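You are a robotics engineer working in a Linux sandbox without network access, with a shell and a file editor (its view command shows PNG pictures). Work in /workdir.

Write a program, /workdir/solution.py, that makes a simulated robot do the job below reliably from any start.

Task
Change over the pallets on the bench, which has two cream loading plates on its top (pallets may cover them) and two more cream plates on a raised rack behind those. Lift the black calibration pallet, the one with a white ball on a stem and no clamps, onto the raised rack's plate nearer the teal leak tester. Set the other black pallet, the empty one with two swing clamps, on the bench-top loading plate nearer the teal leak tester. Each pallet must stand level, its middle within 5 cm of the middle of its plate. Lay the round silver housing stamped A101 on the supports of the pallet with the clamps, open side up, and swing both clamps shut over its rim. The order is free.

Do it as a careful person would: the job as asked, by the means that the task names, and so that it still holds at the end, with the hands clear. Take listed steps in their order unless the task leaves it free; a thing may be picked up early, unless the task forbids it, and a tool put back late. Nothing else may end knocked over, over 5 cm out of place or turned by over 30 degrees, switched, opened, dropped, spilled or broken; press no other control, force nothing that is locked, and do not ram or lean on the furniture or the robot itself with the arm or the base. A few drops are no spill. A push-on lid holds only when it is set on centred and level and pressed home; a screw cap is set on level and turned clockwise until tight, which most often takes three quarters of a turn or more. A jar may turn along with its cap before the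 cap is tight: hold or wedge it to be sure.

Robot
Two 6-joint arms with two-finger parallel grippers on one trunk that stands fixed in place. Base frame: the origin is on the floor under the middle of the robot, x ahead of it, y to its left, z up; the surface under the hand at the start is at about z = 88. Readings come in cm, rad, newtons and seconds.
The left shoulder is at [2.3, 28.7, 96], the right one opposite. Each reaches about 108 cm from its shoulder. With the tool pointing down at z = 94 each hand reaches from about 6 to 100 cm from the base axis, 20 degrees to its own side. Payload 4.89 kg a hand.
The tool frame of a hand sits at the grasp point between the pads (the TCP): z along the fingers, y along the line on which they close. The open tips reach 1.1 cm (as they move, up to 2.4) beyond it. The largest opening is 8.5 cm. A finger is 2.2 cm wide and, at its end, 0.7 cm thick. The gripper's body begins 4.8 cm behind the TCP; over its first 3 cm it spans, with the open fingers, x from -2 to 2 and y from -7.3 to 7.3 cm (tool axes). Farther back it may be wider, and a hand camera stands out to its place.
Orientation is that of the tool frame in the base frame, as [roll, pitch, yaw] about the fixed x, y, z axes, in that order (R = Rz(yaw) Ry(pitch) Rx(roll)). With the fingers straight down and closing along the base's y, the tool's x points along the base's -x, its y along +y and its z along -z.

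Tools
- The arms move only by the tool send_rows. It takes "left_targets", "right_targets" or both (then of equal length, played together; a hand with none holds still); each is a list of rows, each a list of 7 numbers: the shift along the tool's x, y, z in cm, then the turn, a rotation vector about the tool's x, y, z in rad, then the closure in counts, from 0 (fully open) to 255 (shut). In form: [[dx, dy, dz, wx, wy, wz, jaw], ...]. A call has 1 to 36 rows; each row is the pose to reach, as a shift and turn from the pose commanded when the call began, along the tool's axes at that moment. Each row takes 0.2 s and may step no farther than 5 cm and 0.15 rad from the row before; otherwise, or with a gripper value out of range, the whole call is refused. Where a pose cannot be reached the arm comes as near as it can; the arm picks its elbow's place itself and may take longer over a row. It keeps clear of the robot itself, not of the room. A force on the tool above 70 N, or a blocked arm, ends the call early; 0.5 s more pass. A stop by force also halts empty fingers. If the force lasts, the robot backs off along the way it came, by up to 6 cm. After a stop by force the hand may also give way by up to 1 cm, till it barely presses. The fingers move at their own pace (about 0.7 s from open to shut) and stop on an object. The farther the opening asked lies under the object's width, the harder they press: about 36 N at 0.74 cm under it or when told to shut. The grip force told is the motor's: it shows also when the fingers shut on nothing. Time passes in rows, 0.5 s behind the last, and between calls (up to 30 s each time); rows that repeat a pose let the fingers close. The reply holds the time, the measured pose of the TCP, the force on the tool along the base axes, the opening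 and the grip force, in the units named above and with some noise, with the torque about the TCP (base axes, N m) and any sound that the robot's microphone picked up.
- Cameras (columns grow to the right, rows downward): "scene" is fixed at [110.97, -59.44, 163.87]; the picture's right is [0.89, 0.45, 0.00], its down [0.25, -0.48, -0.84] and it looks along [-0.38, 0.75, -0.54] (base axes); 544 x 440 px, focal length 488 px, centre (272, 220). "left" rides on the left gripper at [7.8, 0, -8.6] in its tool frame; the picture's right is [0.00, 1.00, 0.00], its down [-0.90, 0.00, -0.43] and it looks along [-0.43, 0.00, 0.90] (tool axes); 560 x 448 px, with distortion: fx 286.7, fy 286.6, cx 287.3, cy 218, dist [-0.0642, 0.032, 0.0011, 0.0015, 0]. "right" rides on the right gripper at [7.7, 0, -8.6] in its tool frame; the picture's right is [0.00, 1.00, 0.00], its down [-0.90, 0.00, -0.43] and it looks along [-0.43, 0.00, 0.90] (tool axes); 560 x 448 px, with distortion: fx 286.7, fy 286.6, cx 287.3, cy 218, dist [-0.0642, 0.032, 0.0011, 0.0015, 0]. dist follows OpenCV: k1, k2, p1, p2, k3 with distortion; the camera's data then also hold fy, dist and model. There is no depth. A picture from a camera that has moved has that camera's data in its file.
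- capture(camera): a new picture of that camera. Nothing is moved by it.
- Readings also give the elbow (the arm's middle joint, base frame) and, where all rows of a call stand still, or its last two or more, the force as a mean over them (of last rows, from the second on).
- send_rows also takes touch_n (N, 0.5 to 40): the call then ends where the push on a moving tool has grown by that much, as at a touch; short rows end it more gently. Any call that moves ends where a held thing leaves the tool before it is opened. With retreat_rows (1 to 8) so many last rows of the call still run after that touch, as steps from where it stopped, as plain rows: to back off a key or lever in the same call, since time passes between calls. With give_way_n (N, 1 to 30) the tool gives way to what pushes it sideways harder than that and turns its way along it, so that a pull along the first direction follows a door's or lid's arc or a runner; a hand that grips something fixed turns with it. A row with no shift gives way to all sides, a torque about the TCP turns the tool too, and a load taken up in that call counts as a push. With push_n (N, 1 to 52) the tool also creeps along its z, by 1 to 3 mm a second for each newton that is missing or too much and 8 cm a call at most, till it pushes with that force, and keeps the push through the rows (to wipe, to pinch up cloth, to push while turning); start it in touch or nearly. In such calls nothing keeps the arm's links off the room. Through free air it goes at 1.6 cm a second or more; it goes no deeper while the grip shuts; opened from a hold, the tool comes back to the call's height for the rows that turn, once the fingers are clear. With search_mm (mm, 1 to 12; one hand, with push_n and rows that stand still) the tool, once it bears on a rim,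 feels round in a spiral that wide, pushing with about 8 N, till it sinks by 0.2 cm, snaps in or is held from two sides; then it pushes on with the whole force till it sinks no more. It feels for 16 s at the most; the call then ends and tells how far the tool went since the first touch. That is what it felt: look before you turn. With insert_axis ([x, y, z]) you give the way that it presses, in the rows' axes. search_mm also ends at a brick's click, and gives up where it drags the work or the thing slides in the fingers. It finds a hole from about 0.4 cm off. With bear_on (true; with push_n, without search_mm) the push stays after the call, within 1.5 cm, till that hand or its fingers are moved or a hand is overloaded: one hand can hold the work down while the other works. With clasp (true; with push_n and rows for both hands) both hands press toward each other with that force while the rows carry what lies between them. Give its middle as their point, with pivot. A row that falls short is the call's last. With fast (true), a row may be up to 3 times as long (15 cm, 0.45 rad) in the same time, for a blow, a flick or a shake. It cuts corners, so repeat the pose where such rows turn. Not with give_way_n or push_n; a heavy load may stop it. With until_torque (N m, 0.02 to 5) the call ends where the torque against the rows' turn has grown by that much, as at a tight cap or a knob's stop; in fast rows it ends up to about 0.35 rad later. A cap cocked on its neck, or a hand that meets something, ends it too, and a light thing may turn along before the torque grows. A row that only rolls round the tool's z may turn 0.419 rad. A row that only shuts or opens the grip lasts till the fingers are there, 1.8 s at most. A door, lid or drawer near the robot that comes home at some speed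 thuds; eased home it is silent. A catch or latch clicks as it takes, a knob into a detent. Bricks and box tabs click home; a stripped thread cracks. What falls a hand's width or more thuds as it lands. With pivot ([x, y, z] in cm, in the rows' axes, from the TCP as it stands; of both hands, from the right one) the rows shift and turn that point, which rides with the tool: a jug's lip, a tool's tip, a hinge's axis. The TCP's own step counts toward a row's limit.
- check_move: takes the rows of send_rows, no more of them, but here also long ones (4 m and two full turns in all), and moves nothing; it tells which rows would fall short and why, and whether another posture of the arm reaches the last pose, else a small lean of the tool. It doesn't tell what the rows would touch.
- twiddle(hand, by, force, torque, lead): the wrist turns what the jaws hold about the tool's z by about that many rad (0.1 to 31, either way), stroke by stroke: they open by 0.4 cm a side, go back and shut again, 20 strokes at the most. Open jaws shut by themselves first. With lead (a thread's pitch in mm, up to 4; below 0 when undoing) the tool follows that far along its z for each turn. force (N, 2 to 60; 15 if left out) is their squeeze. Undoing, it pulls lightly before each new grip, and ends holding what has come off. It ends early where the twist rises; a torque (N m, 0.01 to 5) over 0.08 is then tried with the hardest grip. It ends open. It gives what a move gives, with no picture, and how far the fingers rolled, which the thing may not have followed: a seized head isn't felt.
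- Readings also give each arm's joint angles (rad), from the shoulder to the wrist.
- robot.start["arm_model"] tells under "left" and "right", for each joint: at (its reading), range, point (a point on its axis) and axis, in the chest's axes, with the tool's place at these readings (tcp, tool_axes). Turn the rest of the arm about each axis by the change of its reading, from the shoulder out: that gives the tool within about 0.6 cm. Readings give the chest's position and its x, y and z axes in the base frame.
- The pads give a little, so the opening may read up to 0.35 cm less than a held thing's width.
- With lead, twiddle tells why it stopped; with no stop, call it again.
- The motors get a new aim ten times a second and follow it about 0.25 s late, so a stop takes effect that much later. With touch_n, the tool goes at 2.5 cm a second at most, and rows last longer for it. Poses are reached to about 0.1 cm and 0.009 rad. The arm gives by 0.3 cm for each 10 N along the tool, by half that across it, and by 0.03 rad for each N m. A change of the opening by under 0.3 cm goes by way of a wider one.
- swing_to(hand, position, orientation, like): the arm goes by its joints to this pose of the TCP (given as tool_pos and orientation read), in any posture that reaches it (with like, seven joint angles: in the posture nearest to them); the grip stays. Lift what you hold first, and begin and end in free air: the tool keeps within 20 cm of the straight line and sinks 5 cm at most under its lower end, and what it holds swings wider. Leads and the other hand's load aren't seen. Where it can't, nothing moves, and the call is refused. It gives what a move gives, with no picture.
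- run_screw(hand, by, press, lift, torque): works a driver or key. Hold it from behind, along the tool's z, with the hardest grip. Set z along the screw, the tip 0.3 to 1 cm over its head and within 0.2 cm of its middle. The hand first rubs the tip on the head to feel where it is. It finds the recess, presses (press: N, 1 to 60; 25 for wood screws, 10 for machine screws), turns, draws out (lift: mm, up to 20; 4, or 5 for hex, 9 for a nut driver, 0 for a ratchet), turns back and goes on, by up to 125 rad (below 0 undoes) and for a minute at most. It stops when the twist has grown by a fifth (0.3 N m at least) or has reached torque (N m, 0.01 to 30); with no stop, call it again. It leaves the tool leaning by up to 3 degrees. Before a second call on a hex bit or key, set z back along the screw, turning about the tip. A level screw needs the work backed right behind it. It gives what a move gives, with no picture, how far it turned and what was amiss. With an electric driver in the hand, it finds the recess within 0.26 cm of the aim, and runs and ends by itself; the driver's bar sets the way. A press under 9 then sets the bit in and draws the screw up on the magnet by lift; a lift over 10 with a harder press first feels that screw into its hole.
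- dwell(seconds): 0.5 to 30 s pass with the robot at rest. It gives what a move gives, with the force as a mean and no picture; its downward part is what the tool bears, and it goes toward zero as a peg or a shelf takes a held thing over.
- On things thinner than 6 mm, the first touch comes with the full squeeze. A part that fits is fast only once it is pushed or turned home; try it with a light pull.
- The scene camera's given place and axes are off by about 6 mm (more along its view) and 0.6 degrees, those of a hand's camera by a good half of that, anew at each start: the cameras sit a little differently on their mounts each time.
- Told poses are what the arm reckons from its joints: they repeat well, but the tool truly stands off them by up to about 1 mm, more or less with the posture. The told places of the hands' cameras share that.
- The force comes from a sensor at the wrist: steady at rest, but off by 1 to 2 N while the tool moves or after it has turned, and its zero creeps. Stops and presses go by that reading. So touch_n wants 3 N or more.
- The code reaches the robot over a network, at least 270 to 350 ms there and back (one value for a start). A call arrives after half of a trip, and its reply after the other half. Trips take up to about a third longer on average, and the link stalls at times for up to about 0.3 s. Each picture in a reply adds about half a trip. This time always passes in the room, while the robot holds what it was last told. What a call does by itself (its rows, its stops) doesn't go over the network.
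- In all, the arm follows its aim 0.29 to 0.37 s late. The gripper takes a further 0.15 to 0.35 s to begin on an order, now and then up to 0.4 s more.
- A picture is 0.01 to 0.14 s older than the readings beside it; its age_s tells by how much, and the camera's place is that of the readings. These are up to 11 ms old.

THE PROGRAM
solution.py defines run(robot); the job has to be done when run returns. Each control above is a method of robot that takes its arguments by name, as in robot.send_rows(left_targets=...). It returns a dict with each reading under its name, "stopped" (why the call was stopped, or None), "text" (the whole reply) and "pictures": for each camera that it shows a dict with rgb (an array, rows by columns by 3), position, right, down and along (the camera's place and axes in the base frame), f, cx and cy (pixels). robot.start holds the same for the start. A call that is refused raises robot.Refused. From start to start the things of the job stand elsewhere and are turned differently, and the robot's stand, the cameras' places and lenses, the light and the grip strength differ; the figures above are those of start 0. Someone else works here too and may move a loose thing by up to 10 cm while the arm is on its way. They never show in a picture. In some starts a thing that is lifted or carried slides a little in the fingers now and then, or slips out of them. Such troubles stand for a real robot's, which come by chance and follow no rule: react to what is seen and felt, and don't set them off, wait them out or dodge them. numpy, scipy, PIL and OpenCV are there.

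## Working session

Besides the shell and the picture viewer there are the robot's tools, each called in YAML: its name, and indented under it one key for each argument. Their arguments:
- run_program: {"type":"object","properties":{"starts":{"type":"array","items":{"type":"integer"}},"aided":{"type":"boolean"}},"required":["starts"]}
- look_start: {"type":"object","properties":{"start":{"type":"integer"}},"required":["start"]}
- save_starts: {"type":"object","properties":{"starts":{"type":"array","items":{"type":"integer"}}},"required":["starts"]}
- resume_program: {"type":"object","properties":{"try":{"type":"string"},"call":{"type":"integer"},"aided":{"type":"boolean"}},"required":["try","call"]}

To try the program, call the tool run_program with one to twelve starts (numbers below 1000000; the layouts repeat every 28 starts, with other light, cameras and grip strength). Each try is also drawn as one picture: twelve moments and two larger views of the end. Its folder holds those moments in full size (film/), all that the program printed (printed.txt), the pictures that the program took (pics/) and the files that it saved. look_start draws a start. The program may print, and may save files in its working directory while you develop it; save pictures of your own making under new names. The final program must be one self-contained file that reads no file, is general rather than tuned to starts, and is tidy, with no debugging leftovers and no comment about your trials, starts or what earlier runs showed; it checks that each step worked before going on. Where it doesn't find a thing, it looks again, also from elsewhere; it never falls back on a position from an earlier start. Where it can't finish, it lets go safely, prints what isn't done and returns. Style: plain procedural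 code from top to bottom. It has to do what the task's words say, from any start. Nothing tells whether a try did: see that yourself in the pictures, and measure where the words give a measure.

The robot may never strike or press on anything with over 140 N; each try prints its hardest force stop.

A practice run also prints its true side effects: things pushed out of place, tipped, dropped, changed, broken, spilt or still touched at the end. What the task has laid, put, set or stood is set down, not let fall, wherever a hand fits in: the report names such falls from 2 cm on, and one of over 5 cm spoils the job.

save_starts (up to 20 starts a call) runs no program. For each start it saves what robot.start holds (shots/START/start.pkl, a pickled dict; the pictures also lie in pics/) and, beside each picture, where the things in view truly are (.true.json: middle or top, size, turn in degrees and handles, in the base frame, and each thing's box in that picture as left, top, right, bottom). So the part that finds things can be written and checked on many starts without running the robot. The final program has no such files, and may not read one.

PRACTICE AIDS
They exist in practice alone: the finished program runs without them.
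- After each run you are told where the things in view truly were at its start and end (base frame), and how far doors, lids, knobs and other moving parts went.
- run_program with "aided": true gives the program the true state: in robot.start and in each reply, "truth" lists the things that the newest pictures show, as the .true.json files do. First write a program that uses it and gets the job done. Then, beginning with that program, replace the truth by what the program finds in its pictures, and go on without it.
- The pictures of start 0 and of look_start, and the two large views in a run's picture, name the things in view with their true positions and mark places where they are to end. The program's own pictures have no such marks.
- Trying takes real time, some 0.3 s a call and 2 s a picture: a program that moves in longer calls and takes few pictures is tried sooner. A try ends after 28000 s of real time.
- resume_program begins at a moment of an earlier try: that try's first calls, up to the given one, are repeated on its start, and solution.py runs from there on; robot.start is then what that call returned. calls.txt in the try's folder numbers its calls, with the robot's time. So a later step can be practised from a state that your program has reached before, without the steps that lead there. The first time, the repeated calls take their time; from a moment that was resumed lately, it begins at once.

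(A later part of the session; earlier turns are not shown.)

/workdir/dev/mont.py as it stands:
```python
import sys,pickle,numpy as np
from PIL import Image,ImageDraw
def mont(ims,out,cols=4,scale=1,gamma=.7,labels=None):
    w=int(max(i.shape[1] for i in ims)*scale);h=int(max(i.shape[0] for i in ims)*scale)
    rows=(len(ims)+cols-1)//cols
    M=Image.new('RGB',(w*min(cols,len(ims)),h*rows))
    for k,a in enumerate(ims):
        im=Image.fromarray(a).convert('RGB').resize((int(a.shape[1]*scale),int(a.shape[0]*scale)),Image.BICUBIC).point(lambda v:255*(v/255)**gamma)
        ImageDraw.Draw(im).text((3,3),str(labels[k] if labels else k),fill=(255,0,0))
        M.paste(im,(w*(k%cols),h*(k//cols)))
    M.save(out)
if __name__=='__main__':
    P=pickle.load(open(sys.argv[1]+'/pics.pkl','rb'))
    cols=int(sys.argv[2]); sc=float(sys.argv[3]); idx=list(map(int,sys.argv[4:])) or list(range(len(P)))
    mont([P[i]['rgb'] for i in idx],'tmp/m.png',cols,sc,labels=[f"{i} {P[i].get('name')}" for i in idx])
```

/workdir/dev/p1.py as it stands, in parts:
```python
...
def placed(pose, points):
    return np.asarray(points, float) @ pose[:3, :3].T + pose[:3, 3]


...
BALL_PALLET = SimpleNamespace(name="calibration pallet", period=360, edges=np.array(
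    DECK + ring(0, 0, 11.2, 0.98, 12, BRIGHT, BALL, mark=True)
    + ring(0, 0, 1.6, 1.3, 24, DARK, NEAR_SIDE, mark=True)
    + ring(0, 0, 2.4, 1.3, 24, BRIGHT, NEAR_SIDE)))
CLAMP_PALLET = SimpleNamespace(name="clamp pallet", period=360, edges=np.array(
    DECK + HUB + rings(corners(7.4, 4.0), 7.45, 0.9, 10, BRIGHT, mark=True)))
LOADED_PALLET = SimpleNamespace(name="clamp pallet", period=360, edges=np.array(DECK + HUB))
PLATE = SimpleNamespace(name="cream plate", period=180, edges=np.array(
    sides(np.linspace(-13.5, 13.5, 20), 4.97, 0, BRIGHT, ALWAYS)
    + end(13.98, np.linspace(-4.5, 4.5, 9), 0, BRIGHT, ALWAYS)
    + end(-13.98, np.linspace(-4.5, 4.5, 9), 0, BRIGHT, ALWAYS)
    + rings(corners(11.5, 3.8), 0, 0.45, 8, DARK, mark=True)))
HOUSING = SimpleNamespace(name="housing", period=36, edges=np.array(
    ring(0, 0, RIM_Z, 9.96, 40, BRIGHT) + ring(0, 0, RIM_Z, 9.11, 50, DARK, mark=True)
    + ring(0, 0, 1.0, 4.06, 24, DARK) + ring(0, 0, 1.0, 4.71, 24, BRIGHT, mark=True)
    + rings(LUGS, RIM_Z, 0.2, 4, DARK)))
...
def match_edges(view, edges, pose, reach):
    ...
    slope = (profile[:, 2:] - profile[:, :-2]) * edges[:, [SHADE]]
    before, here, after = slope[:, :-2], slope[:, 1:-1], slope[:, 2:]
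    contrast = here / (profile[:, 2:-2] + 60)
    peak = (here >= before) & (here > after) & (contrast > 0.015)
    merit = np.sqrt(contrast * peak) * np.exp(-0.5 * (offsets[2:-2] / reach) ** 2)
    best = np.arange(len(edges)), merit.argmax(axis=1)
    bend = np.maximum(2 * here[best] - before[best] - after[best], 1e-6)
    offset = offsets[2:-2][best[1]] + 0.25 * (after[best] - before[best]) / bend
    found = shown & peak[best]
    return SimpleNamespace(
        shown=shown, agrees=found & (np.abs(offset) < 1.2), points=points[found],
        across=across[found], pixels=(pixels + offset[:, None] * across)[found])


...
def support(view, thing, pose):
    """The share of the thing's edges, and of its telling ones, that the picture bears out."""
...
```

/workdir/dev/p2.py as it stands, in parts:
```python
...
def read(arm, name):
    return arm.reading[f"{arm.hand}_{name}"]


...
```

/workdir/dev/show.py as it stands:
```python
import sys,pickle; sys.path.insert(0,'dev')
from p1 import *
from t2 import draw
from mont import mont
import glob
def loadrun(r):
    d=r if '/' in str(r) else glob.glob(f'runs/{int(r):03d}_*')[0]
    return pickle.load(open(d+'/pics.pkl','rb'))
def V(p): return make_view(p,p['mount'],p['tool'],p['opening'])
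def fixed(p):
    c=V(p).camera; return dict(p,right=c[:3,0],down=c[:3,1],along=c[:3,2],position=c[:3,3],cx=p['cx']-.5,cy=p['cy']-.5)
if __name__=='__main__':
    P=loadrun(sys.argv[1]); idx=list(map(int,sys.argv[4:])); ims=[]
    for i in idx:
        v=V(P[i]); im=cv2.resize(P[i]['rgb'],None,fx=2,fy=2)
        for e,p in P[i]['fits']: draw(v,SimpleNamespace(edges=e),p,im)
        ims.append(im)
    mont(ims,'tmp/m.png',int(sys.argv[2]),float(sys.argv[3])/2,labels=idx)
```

View /workdir/start0/pics/000_scene.png

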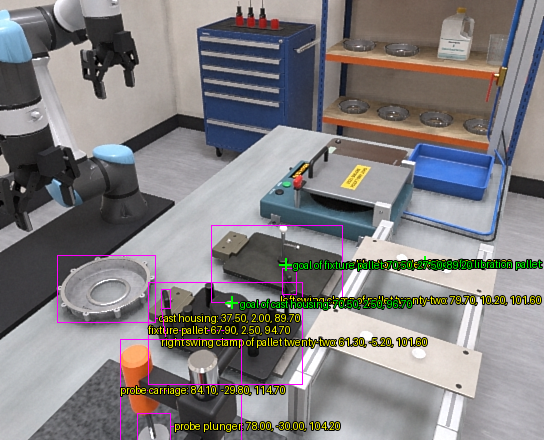

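```bash
cd /workdir; cat runs/006_start0/printed.txt | cut -c1-220; python dev/mont.py runs/006_start0 6 0.55; cat dev/t2.py
```

```text
   t5.9 [ 25.01 -64.99 129.94   0.03  -0.11  -0.02] F[0.4, 0.5, 0.2] T[-0.05, 0.05, 0.01] w8.51 g0.1 
   t11.6 [ 84.37  14.97 123.62   0.02 -24.69   0.21] F[-0.4, -0.2, -0.4] T[0.04, -0.08, 0.04] w8.51 g0.0 
   pic0 scan cream [102.66   2.73 100.34   0.41   0.     0.  ] s0.96 
   pic0 scan cream [102.51  27.74 100.4    0.22   0.     0.  ] s0.94 
   t19.8 [ 87.    30.83 121.77  66.21  -4.81 -29.83] F[0.7, -1.6, -2.1] T[0.2, -0.18, 0.17] w8.51 g0.0 
   pic1 fit cream [102.8   27.17 100.34   0.21  -0.1   -0.13] s0.99 
   t28.6 [ 86.95  30.81 121.74 -14.87 -30.19  -0.02] F[0.4, -0.2, -0.6] T[0.04, 0.01, 0.03] w8.51 g0.2 
   pic2 fit cream [102.76  27.72 100.31   0.41  -0.19   0.29] s0.97 
   t37.5 [ 86.89  30.84 121.81 -96.41  -4.81  29.71] F[-1.2, 0.6, 0.7] T[-0.06, 0.03, -0.06] w8.51 g0.0 
   pic3 fit cream [103.23  27.88 100.5    0.38  -0.5    0.05] s0.98 
   t46.3 [ 91.75  29.57 113.18 -15.22 -29.79  -0.02] F[-0.4, -0.8, -1.1] T[0.09, -0.12, 0.09] w8.51 g0.0 
   pic4 fit cream [102.76  27.64 100.35   0.42  -0.18   0.22] s0.96 
mount [-0.01  0.52 -0.3  -0.53 -0.08 -0.12] plate [102.79  27.59 101.     0.65   0.     0.  ]
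   t50.8 [ 63.83  29.83 108.95 -19.8  -34.89   0.09] F[0.0, -0.3, -1.5] T[0.03, -0.11, 0.04] w3.96 g0.0 
   t52.4 [ 63.82  29.9  107.69 -19.97 -35.18  -0.21] F[-0.6, -0.6, -0.7] T[0.08, -0.13, 0.1] w3.96 g0.1 
   pic5 fit calib [70.49 27.52 89.35  0.53  0.26 -0.39] s0.87 err [-0.02  0.04  0.16] true [67.9, 27.5, 95.3] -90.0 0
   t57.4 [ 68.16  28.47 101.36 -19.29 -34.78  -0.61] F[-0.1, -0.4, 0.4] T[0.05, 0.02, 0.05] w3.96 g0.1 
   pic6 fit calib [70.48 27.53 89.34  0.57  0.17 -0.36] s0.69 err [-0.03  0.04  0.15] true [67.9, 27.5, 95.3] -90.0 0
   t60.8 [ 70.29  27.65  98.04 -19.   -35.01  -0.21] F[-0.1, 0.5, -0.5] T[-0.07, -0.05, -0.03] w3.96 g0.0 
   pic7 fit calib [70.45 27.51 89.35  0.58  0.18 -0.32] s0.94 err [-0.07  0.01  0.16] true [67.9, 27.5, 95.3] -90.0 0
grip error [ 0.    0.03  0.05 -0.14 -0.07 -0.34]
   t63.6 [ 70.27  27.61  98.03 -19.   -35.01  -0.21] F[-1.8, -1.8, 0.5] T[-0.07, -0.3, 0.0] w1.24 g34.9 
   pic8 fit calib [70.48 27.53 89.35  0.58  0.18 -0.34] s0.94 err [-0.03  0.04  0.16] true [67.9, 27.5, 95.3] -90.0 0
   t67.2 [ 70.31  27.68 101.03 -19.   -35.12  -0.09] F[-0.1, 0.3, -21.0] T[-0.02, -0.44, -0.05] w1.24 g35.1 
   pic9 fit calib [70.7  27.64 92.36  0.44 -0.61 -0.12] s0.91 err [0.   0.03 0.13] true [68.0, 27.6, 98.3] -90.0 1
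in hand [ -0.3    0.02   8.67 -19.38 -34.51  -0.2 ]
   t71.1 [ 70.26  27.68 112.58 -18.71 -34.61  -0.78] F[-0.1, 0.0, -20.7] T[0.03, -0.39, -0.01] w1.21 g34.5 
   pic10 fit calib [ 70.78  27.64 103.89   0.1   -1.14  -0.02] s0.79 err [0.03 0.04 0.14] true [68.0, 27.6, 109.8] -91.0 1
in hand [ -0.35   0.04   8.7  -18.58 -33.52  -1.2 ]
   t79.7 [102.35  27.59 112.4  -18.02 -32.89  -1.41] F[-0.2, 0.0, -20.8] T[0.03, -0.35, 0.0] w1.21 g34.8 
   pic11 fit calib [103.    27.39 103.73  -0.17  -0.94  -0.52] s0.82 err [-0.03  0.05  0.09] true [100.3, 27.4, 109.7] -91.0 1
in hand [ -0.51   0.12   8.68 -17.98 -31.83  -1.17]
   t82.5 [102.32  27.68 111.18 -16.99 -32.2   -1.29] F[-0.2, -0.1, -20.4] T[0.06, -0.39, 0.01] w1.21 g34.9 
   pic12 fit calib [102.8   27.57 102.49   0.77  -0.23  -0.21] s0.80 err [-0.06  0.06  0.18] true [100.2, 27.5, 108.4] -90.0 0
   t86.1 [102.26  27.75 109.98 -17.11 -32.2   -0.78] F[-2.3, 1.3, -18.5] T[0.19, -0.52, 0.01] w0.95 g36.5 stopped in row 11 (left hand): the force on the tool changed by as much as 
   pic13 fit calib [102.82  27.45 101.25   0.62   0.29  -1.01] s0.76 err [0.02 0.03 0.16] true [100.2, 27.5, 107.2] -90.0 1
   t89.7 [102.34  27.64 109.88 -17.11 -32.2   -0.78] F[0.5, -0.3, -0.1] T[0.04, 0.06, 0.01] w4.03 g0.1 
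   pic14 fit calib [102.78  27.48 101.16   0.57   0.22  -0.25] s0.75 err [-0.03 -0.02  0.17] true [100.2, 27.5, 107.1] -90.0 0
   t92.9 [ 95.8   30.02 120.91 -17.11 -32.2   -0.78] F[0.5, 0.4, -0.5] T[-0.04, 0.02, -0.06] w4.03 g0.1 
   pic15 fit calib [102.77  27.5  101.18   0.64  -0.11  -0.29] s0.77 err [-0.07  0.    0.17] true [100.2, 27.5, 107.1] -90.0 0
   t100.1 [ 70.43   2.53 109.14 -89.87  -0.17   0.21] F[-0.2, 1.3, 1.6] T[-0.23, 0.1, -0.1] w8.51 g0.0 
   t101.7 [ 70.48   2.45 107.91 -90.27  -0.29  -0.21] F[-0.1, 0.9, 2.0] T[-0.17, 0.1, -0.08] w8.51 g0.1 
   pic16 fit clamp [70.53  2.59 89.34  0.7  -0.09 -0.15] s0.97 err [-0.01  0.07  0.1 ] true [67.9, 2.5, 94.7] -90.0 0
   t106.7 [ 70.49   2.66  99.98 -89.19   0.     0.21] F[0.1, -0.1, -0.3] T[0.01, 0.02, 0.01] w8.51 g0.1 
   pic17 fit clamp [70.52  2.6  89.34  0.73 -0.2  -0.1 ] s0.79 err [-0.03  0.07  0.1 ] true [67.9, 2.5, 94.7] -90.0 0
   t110.1 [ 70.51   2.61  96.09 -89.3   -0.     0.21] F[0.0, 0.2, -0.3] T[-0.03, 0.0, -0.01] w8.51 g0.1 
   pic18 fit clamp [70.52  2.6  89.35  0.74 -0.19 -0.07] s0.57 err [-0.03  0.07  0.11] true [67.9, 2.5, 94.7] -90.0 0
grip error [ 0.    0.01 -0.04  0.05  0.07 -0.01]
   t112.8 [ 70.47   2.61  96.06 -89.3    0.     0.09] F[2.3, -0.1, 0.0] T[-0.02, 0.34, -0.03] w7.92 g36.0 
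   pic19 fit clamp [70.5   2.6  89.35  0.68 -0.17 -0.05] s0.58 err [0.05 0.07 0.11] true [67.8, 2.5, 94.7] -90.0 0
   t117.3 [ 70.48   2.58  99.11 -89.3   -0.17   0.09] F[0.0, 0.0, -25.0] T[0.05, -0.46, -0.02] w7.92 g35.4 
   pic20 fit clamp [70.51  2.54 92.43  0.66 -0.36 -0.36] s0.67 err [0.05 0.04 0.18] true [67.8, 2.5, 97.7] -90.0 0
in hand [  0.01   0.     6.68 -89.96   0.18  -0.27]
   t119.9 [ 70.49   2.64  99.   -89.3    0.29  -0.21] F[-0.1, 0.0, -25.2] T[0.03, -0.45, -0.02] w7.92 g35.8 
   pic21 fit clamp [70.54  2.68 92.31  0.66 -0.05  0.19] s0.65 err [0.01 0.03 0.18] true [67.9, 2.6, 97.6] -90.0 0
in hand [ -0.05  -0.01   6.69 -89.96   0.1   -0.26]
   t126.3 [ 70.55  27.48  99.08 -90.1    0.    -0.09] F[0.9, -0.2, -25.0] T[0.04, -0.33, -0.01] w7.92 g35.3 
   pic22 fit clamp [70.55 27.47 92.38 -0.2  -0.13 -0.23] s0.57 err [0.01 0.1  0.15] true [67.9, 27.4, 97.7] -91.0 0
in hand [  0.01  -0.02   6.7  -89.9    0.23  -0.22]
   t129.2 [ 70.46  27.47  97.37 -90.1    0.    -0.09] F[0.7, 0.6, -25.1] T[-0.05, -0.36, -0.02] w7.92 g34.9 
   pic23 fit clamp [70.5  27.46 90.69 -0.18 -0.07 -0.24] s0.60 err [0.06 0.09 0.16] true [67.8, 27.4, 96.0] -91.0 0
   t133.0 [ 70.47  27.59  96.08 -89.59   0.23  -0.32] F[0.7, 0.6, -22.8] T[0.07, -0.52, 0.18] w7.92 g34.9 stopped in row 12 (left hand): the force on the tool changed by as much as 
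   pic24 fit clamp [70.5  27.58 89.38  0.33 -0.17  0.09] s0.60 err [0.05 0.06 0.14] true [67.8, 27.5, 94.7] -90.0 0
   t136.5 [ 70.37  27.52  96.07 -89.59   0.29  -0.32] F[-0.1, -0.5, 0.2] T[0.08, -0.02, 0.01] w8.51 g0.1 
   pic25 fit clamp [70.48 27.59 89.36  0.47 -0.14 -0.09] s0.57 err [0.04 0.07 0.13] true [67.8, 27.5, 94.7] -90.0 0
   t139.7 [ 70.49  27.45 109.03 -89.59   0.29  -0.21] F[-0.4, -0.5, 0.3] T[0.07, -0.08, 0.01] w8.51 g0.1 
   pic26 fit clamp [70.49 27.59 89.31  0.5  -0.08 -0.11] s0.98 err [0.05 0.08 0.08] true [67.8, 27.5, 94.7] -90.0 0
   t148.5 [ 30.82  11.29 109.06  35.61   0.11  -8.69] F[0.5, -1.5, -1.5] T[0.23, -0.15, 0.12] w4.03 g0.0 
   t150.6 [ 30.84  11.1  102.89  36.13   0.23  -9.2 ] F[0.1, -1.3, -1.6] T[0.22, -0.22, 0.14] w4.03 g0.1 
   pic27 fit housi [37.49  2.13 88.09 37.13  0.05  0.01] s0.94 err [-0.01  0.13  0.09] true [37.5, 2.0, 89.7] -180.0 0
   t155.5 [31.55 10.18 95.07 37.1  -0.23 -9.2 ] F[-0.6, -0.1, -0.4] T[0.01, -0.1, 0.01] w4.03 g0.1 
   pic28 fit housi [37.5   2.11 88.06 37.05  0.07  0.13] s0.87 err [0.   0.11 0.06] true [37.5, 2.0, 89.7] -180.0 0
   t158.9 [31.82  9.56 91.04 37.1   0.17 -8.51] F[0.0, 0.0, 0.3] T[0.0, 0.02, -0.01] w4.03 g0.1 
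   pic29 fit housi [37.46  2.13 88.02 37.28  0.27  0.6 ] s0.92 err [-0.02  0.12  0.02] true [37.5, 2.0, 89.7] -180.0 0
grip error [ 0.   -0.03  0.09  0.19 -0.07  0.12]
   t161.7 [31.82  9.57 91.03 36.99  0.17 -8.46] F[-0.5, -0.2, 0.2] T[0.1, 0.0, -0.03] w1.04 g36.1 
   pic30 fit housi [37.51  2.05 88.01 37.17  0.37  0.49] s0.85 err [0.03 0.15 0.01] true [37.5, 1.9, 89.7] -180.0 0
   t165.3 [31.75  9.63 94.   37.1   0.17 -8.8 ] F[0.5, 0.0, -5.7] T[0.4, 0.38, -0.03] w1.04 g36.0 
   pic31 fit housi [37.5   2.15 90.85 37.45  0.24  0.92] s0.91 err [ 0.02  0.13 -0.05] true [37.5, 2.0, 92.6] -179.0 1
in hand [-0.03  9.49  3.   -0.35 -0.07 -9.72]
   t170.1 [ 31.82   9.56 108.09  37.1    0.17  -8.8 ] F[0.2, 0.1, -5.7] T[0.39, 0.35, -0.02] w1.04 g35.9 
   pic32 fit housi [ 37.5    2.1  104.97  37.57   0.39   1.22] s0.87 err [-0.06  0.08  0.07] true [37.6, 2.0, 106.6] -179.0 1
in hand [  0.02   9.44   2.92  -0.46  -0.22 -10.02]
   t178.5 [ 62.47  32.02 107.92  58.99   0.   -10.18] F[0.1, -0.4, -5.5] T[0.33, 0.45, 0.02] w1.04 g36.0 
   pic33 fit housi [ 70.59  27.17 105.02  59.28   0.24  -0.2 ] s0.87 err [-0.11  0.08  0.02] true [70.7, 27.1, 106.7] -157.0 1
in hand [ 0.01  9.45  2.94 -0.29 -0.24 -9.98]
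   t183.1 [ 62.38  32.22 101.12  59.97  -0.23 -10.  ] F[0.3, 0.4, -5.4] T[0.21, 0.47, 0.01] w1.04 g36.1 
   pic34 fit housi [70.59 27.55 98.17 60.28  0.04  0.03] s0.82 err [-0.01  0.15  0.07] true [70.6, 27.4, 99.8] -156.0 1
   t185.4 [ 62.3   32.19 101.14  59.97  -0.23 -10.  ] F[0.7, 0.1, -5.5] T[0.26, 0.52, 0.0] w1.04 g35.9 
   pic35 fit housi [70.49 27.5  98.16 60.28 -0.    0.06] s0.79 err [-0.1   0.1  -0.04] true [70.6, 27.4, 99.9] -156.0 1
   t189.1 [ 62.22  32.24  99.74  59.97  -0.11 -10.12] F[-0.4, -0.8, -4.7] T[0.27, 0.4, 0.03] w1.04 g35.6 stopped in row 11 (left hand): the force on the tool changed by as much as 
   pic36 fit housi [70.43 27.54 96.82 60.26  0.22 -0.06] s0.79 err [-0.07  0.05  0.02] true [70.5, 27.5, 98.5] -156.0 1
   t191.9 [ 62.27  32.2   99.72  59.68  -0.29 -10.29] F[-0.3, -0.2, -0.4] T[0.03, -0.05, 0.01] w3.96 g0.0 
   pic37 fit housi [70.47 27.55 96.73 60.33  0.41  0.42] s0.85 err [-0.01  0.16  0.03] true [70.5, 27.4, 98.4] -156.0 0
   t195.2 [ 60.29  33.27 112.55  59.68  -0.29 -10.29] F[-0.7, 0.2, -0.4] T[-0.03, -0.1, -0.01] w3.96 g0.1 
   pic38 fit housi [70.5  27.6  96.8  60.32 -0.   -0.03] s0.93 err [-0.   0.2  0.1] true [70.5, 27.4, 98.4] -156.0 0
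   t200.8 [ 70.49  27.52 114.65   0.09   0.23   0.09] F[-1.0, 0.9, 1.0] T[-0.16, -0.03, -0.06] w8.51 g0.1 
   t205.1 [ 79.44  35.46 108.43 -43.29   0.     0.09] F[-1.5, 0.7, 1.1] T[-0.15, -0.03, -0.08] w4.03 g0.0 
   t208.9 [ 79.41  35.55 103.36 -42.78  -0.     0.09] F[0.1, 0.5, 0.5] T[-0.05, 0.01, 0.0] w4.03 g0.1 
   t211.7 [ 79.37  35.5  103.37 -43.12   0.     0.09] F[-0.2, 0.2, 0.5] T[-0.07, 0.0, -0.17] w1.21 g35.9 
   t218.1 [  79.44   35.51  103.37 -139.49    0.      0.09] F[0.1, 0.3, 1.1] T[-0.08, 0.12, 0.24] w1.24 g35.4 stopped in row 26 (left hand): the torque grew by the amount asked; the com
{'left swing clamp of pallet twenty-two': -0.0, 'right swing clamp of pallet twenty-two': 95.0}
   t220.9 [  79.44   35.51  103.38 -139.89    0.      0.09] F[-0.1, 0.8, 0.8] T[-0.15, 0.1, -0.07] w4.09 g0.0 
   t223.0 [  79.45   35.51  109.38 -139.89    0.      0.09] F[-0.4, 0.4, 0.8] T[-0.09, 0.07, -0.08] w4.09 g0.0 
   t229.8 [ 61.63  19.43 108.39 -43.01   0.11   0.21] F[0.3, -0.2, 0.3] T[0.03, 0.04, 0.0] w4.09 g0.1 
   t233.6 [ 61.6   19.46 103.41 -43.01  -0.29   0.03] F[0.2, 0.2, -0.2] T[-0.04, 0.03, 0.01] w4.03 g0.1 
   t236.3 [ 61.61  19.47 103.41 -43.18  -0.11  -0.38] F[0.1, 0.7, 0.0] T[-0.03, -0.13, -0.09] w1.21 g36.1 
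   t242.8 [  61.5    19.5   103.4  -139.61   -0.4    -0.09] F[-0.5, 0.0, 0.5] T[-0.04, 0.06, 0.26] w1.24 g35.8 stopped in row 26 (left hand): the torque grew by the amount asked; the com
{'left swing clamp of pallet twenty-two': 0.0, 'right swing clamp of pallet twenty-two': -0.0}
   t245.6 [  61.5    19.5   103.4  -139.89   -0.4    -0.09] F[-0.3, 0.1, 0.9] T[-0.04, 0.07, -0.06] w4.09 g0.2 
   t247.7 [  61.47   19.52  109.41 -139.89   -0.4    -0.09] F[-0.1, -0.1, 0.2] T[-0.02, 0.1, -0.09] w4.09 g0.0 
   t257.8 [ 70.49  27.53 114.71   0.09   0.29   0.09] F[0.5, -0.5, -1.4] T[0.09, 0.0, 0.03] w8.51 g0.0 
import sys,pickle,json,time; sys.path.insert(0,'dev')
from p1 import *
from mont import mont
np.set_printoptions(precision=2,suppress=True,linewidth=170)
def draw(v,th,pose,im=None):
    if im is None: im=cv2.resize(v.rgb.astype(np.uint8),None,fx=2,fy=2)
    m=match_edges(v,th.edges,pose,4); E=th.edges
    uv=project(v,placed(pose,E[:,:3]+E[:,[6]]*E[:,3:6]))
    for a,s,k in zip(uv,m.shown,m.agrees):
        cv2.circle(im,tuple(np.round(a*2+.5).astype(int).tolist()),3 if s else 2,(0,220,0) if k else (255,0,0) if s else (0,0,255),-1)
    return im
if __name__=='__main__':
  P=pickle.load(open('runs/005_start0/pics.pkl','rb'))
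  mount=frame(.025,.585,-.21,.145,-.34,.03); nom=frame(7.8,0,-8.6,90,0.1,-25.4)
  def V(i,w):
    v=make_view(P[i],np.eye(4)); return make_view(P[i],mount,v.camera@np.linalg.inv(nom),w)
  ims=[]
  for th,p0,i0,L,c in [(BALL_PALLET,frame(70.5,27.5,89.2),7,(7,8,10,12,14,16),[-2.63,0,6.1]),(HOUSING,frame(37.3,2.2,88),39,(39,41,43),[0,0,1.7])]:
    g=between(V(i0,1).tool,p0)
    for i in L:
        v=V(i,.95); t=time.time()
        p=best_fit(v,th,[v.tool@frame(z=z,pitch=a)@g for z in (0,.8) for a in (0,-5,5,-10,10)],FREE,(16,8,4,2,2))
        if p is None: print(i,None); ims.append(draw(v,th,v.tool@g)); continue
        print(i,numbers(p),placed(p,c),round(tilt(p),1),round(support(v,th,p),2),round(time.time()-t,2),[(t['centre'],t['yaw'],t['tilt']) for t in P[i]['truth'] if th.name in t['name']])
        ims.append(draw(v,th,p)); g=between(v.tool,p)
  mont(ims,'tmp/m.png',3,.55)
```

View /workdir/tmp/m.png

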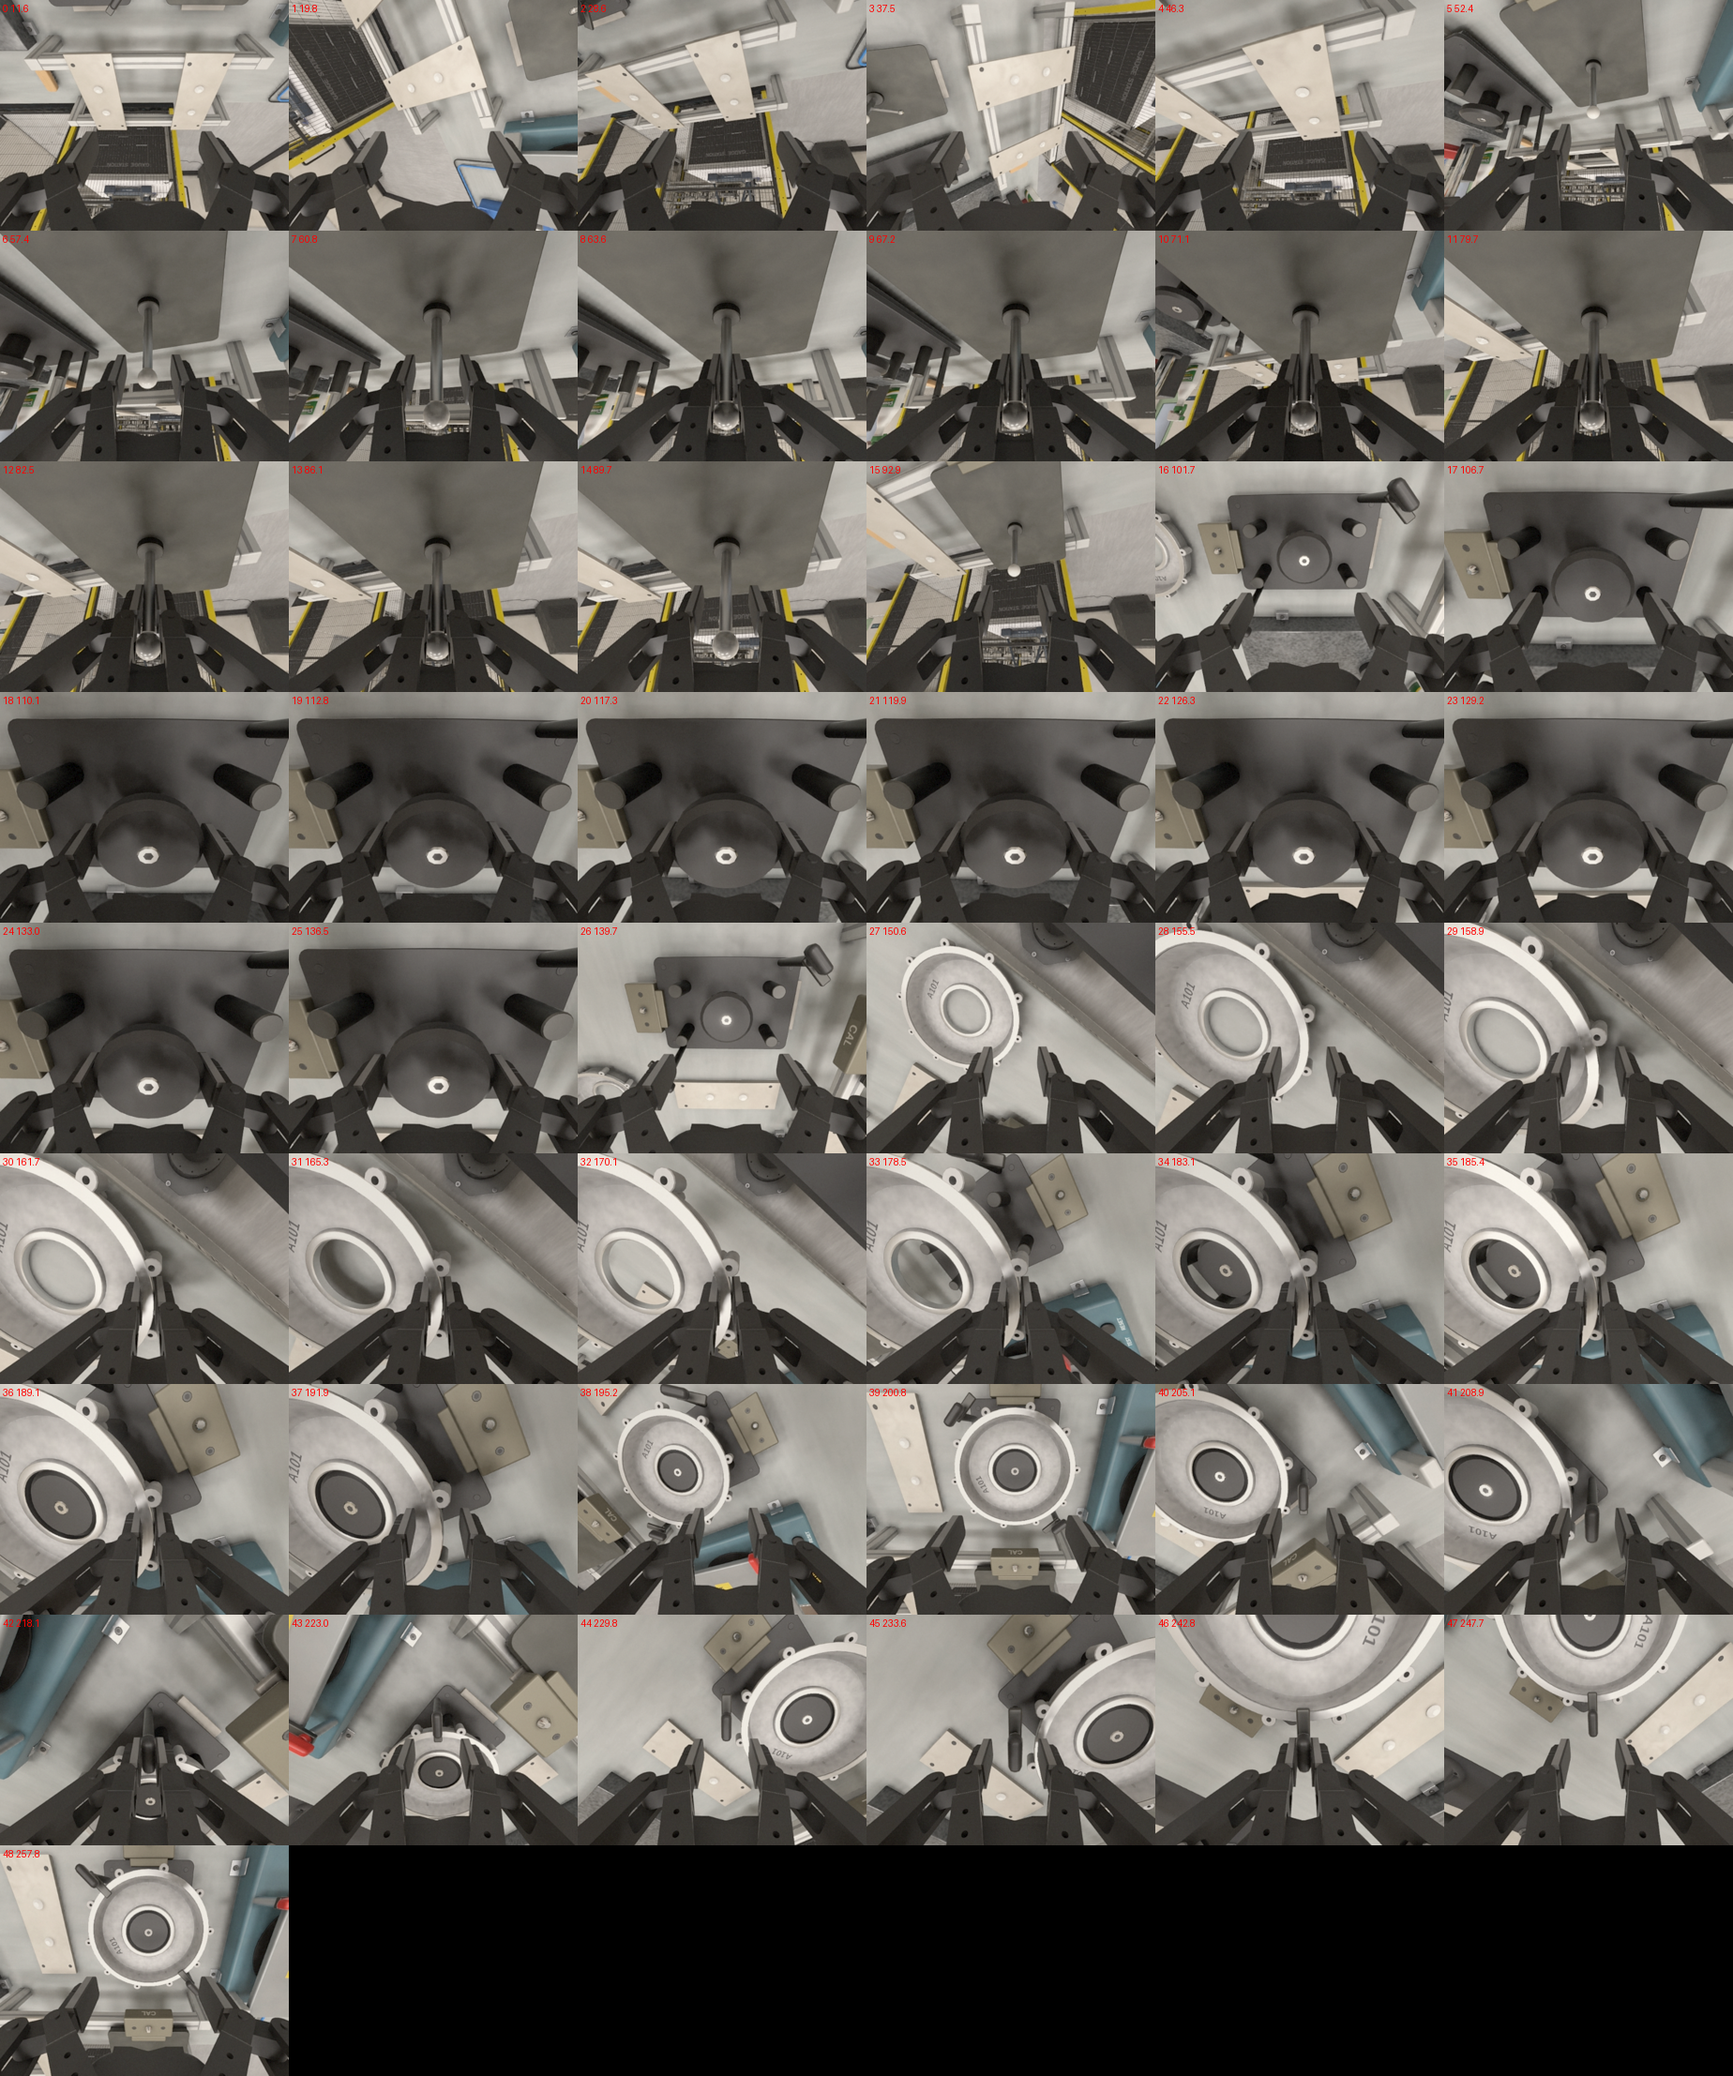

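```bash
cd /workdir; nproc; python - <<'E'
import re
s=open('dev/p1.py').read()
s=s.replace('''    found = shown & peak[best]
    return SimpleNamespace(
        shown=shown, agrees=found & (np.abs(offset) < 1.2), points=points[found],''','''    found = shown & peak[best]
    distance = np.linalg.norm(placed(pose, points) - view.camera[:3, 3], axis=1)
    tolerance = np.maximum(1.2, 0.09 * view.focal[0] / distance)
    return SimpleNamespace(
        shown=shown, agrees=found & (np.abs(offset) < tolerance), points=points[found],''')
open('dev/p1.py','w').write(s)
E
cat > dev/t3.py <<'E'
import sys; sys.path.insert(0,'dev')
from show import *
P=loadrun(sys.argv[1])
for i,p in enumerate(P):
    for e,pose in p['fits']:
        th=[t for t in (BALL_PALLET,CLAMP_PALLET,PLATE,HOUSING,LOADED_PALLET) if t.edges.shape==e.shape and np.allclose(t.edges[-1],e[-1])][0]
        print(i,th.name[:5],'%.2f'%support(V(p),th,pose),end=' | ')
E
python dev/t3.py 6; echo; python dev/t1.py | grep -v mount | cut -c1-260; python dev/show.py 6 3 1 6 18 22
```

```text
2
0 cream 0.96 | 0 cream 0.16 | 1 cream 0.99 | 2 cream 0.97 | 3 cream 0.98 | 4 cream 0.96 | 5 calib 0.87 | 6 calib 0.69 | 7 calib 0.96 | 8 calib 0.96 | 9 calib 0.93 | 10 calib 0.79 | 11 calib 0.82 | 12 calib 0.80 | 13 calib 0.78 | 14 calib 0.76 | 15 calib 0.77 | 16 clamp 0.97 | 17 clamp 0.87 | 18 clamp 0.63 | 19 clamp 0.62 | 20 clamp 0.73 | 21 clamp 0.70 | 22 clamp 0.61 | 23 clamp 0.68 | 24 clamp 0.66 | 25 clamp 0.68 | 26 clamp 0.98 | 27 housi 0.94 | 28 housi 0.87 | 29 housi 0.95 | 30 housi 0.93 | 31 housi 0.94 | 32 housi 0.93 | 33 housi 0.90 | 34 housi 0.90 | 35 housi 0.87 | 36 housi 0.88 | 37 housi 0.92 | 38 housi 0.93 | 
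    calib [-0.4  0.5 -0.3] 0.85    clamp [-1.2  1.5  0.4] 0.55    housi [-0.4  0.4 -0.5] 1.00    housi [-0.4  0.1  0.2] 0.95  2.9s
    calib [ 0.2 -0.  -0.1] 0.95 [-11.   32.9   0. ] 0.71    clamp    housi [-0.   0.3 -0.5] 0.98    housi [-0.2  0.  -0. ] 1.00  3.0s
    calib [ 0.4 -0.2  0.2] 0.76 [-11.5  32.7   0.5] 0.69    clamp [0.7 0.9 0. ] 0.58    housi [ 0.6 -0.4  0.4] 0.96    housi [-0.   0.2  0.3] 1.00  2.9s
    calib [-0.3 -0.2 -0.1] 0.98 [-11.8  32.7  -0.1] 0.61    clamp [-0.4 -0.1 -0.1] 0.84    housi [-0.3 -0.1 -0.1] 0.98    housi [-0.4  0.   0.1] 1.00  2.6s
    calib [ 0.2 -0.2 -0.2] 0.83    clamp    housi [ 0.1 -0.2  0.1] 0.99    housi [0.  0.3 0.4] 0.99  3.2s
    calib [ 0.  -0.1 -0.2] 0.82 [-9.8 39.9 -0.6] 0.72    clamp    housi [-0.2  0.1 -0.8] 0.99    housi [0.2 0.  0.1] 1.00  3.0s
    calib [-0.1  0.1  0.7] 0.81    clamp    housi [-0.1  0.1  0.6] 0.99    housi [-0.4 -0.1  0.2] 0.96  2.6s
    calib [-0.4  0.4 -0.1] 0.96 [-10.5  43.8  -0.4] 0.60 [-12.7  32.1   1.3] 0.64    clamp    housi [-0.3  0.5 -0.2] 0.97    housi [-0.1 -0.2 -0.3] 0.99  2.6s
    calib [-0.6 -0.  -0.1] 0.95 [-12.9  32.1   1.1] 0.61 [ -5.2 -20.8   5.1] 0.66    clamp    housi [-0.6  0.1 -0.3] 0.93    housi [ 0.3  0.  -0.6] 0.98  2.7s
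    calib [ 0.2 -0.1 -0.3] 0.80 [-10.8  33.1  -0.5] 0.61    clamp [ 0.  -0.1 -0.4] 0.85    housi [-0.1  0.  -0.3] 0.99    housi [0.1 0.3 0. ] 0.94  2.6s
    calib [0.3 0.5 0. ] 0.71    clamp [ 0.3  0.3 -0.2] 0.63    housi [-0.1  0.5 -0.3] 1.00    housi [ 0.6 -0.1 -0.8] 0.97  2.6s
    calib [ 0.  -0.1  1.2] 0.77    clamp [ 0.7 -0.   0.1] 0.61    housi [0.3 0.2 0.4] 0.95    housi [ 0.7  0.1 -0.8] 0.96  2.7s
    calib [ 0.4 -0.2  0.6] 0.75    clamp    housi [ 0.3 -0.2  0.5] 0.99    housi [ 0.3 -0.2 -0.2] 0.96  2.7s
    calib [0.2 0.6 0.1] 0.78 [-11.7  33.2   0.9] 0.80    clamp    housi    housi [-0.1 -0.6  0. ] 1.00  2.7s
    calib [ 0.3 -0.1  0.3] 0.86    clamp    housi [ 0.1  0.1 -0.1] 1.00    housi [ 0.3  0.2 -0.5] 0.97  2.6s
    calib [ 0.1 -0.4  0.1] 0.79 [-9.6 39.6  0.3] 0.55    clamp    housi [-0.2 -0.2 -0. ] 1.00    housi [ 0.3 -0.2 -0.2] 0.98  2.7s
    calib [0.1 0.3 0.2] 0.95 [-12.2  32.1   1.4] 0.62    clamp    housi [ 0.2  0.4 -0.2] 0.95    housi [-0.2  0.1  0.1] 0.95  3.3s
    calib [-0.1 -0.3  0. ] 0.75    clamp    housi [-0.1 -0.4 -0.1] 0.99    housi [-0.4  0.6  0.7] 0.98  3.6s
    calib [ 0.1 -0.3 -0.2] 0.89 [-9.2 42.2 -1.3] 0.58    clamp    housi [ 0.  -0.3 -0.1] 0.99    housi [-0.3  0.1 -0.2] 0.95  3.4s
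    calib [0.1 0.3 0.3] 0.79    clamp    housi [0.2 0.2 0.2] 0.99    housi [-0.1 -0.3  0.6] 0.99  3.7s
```

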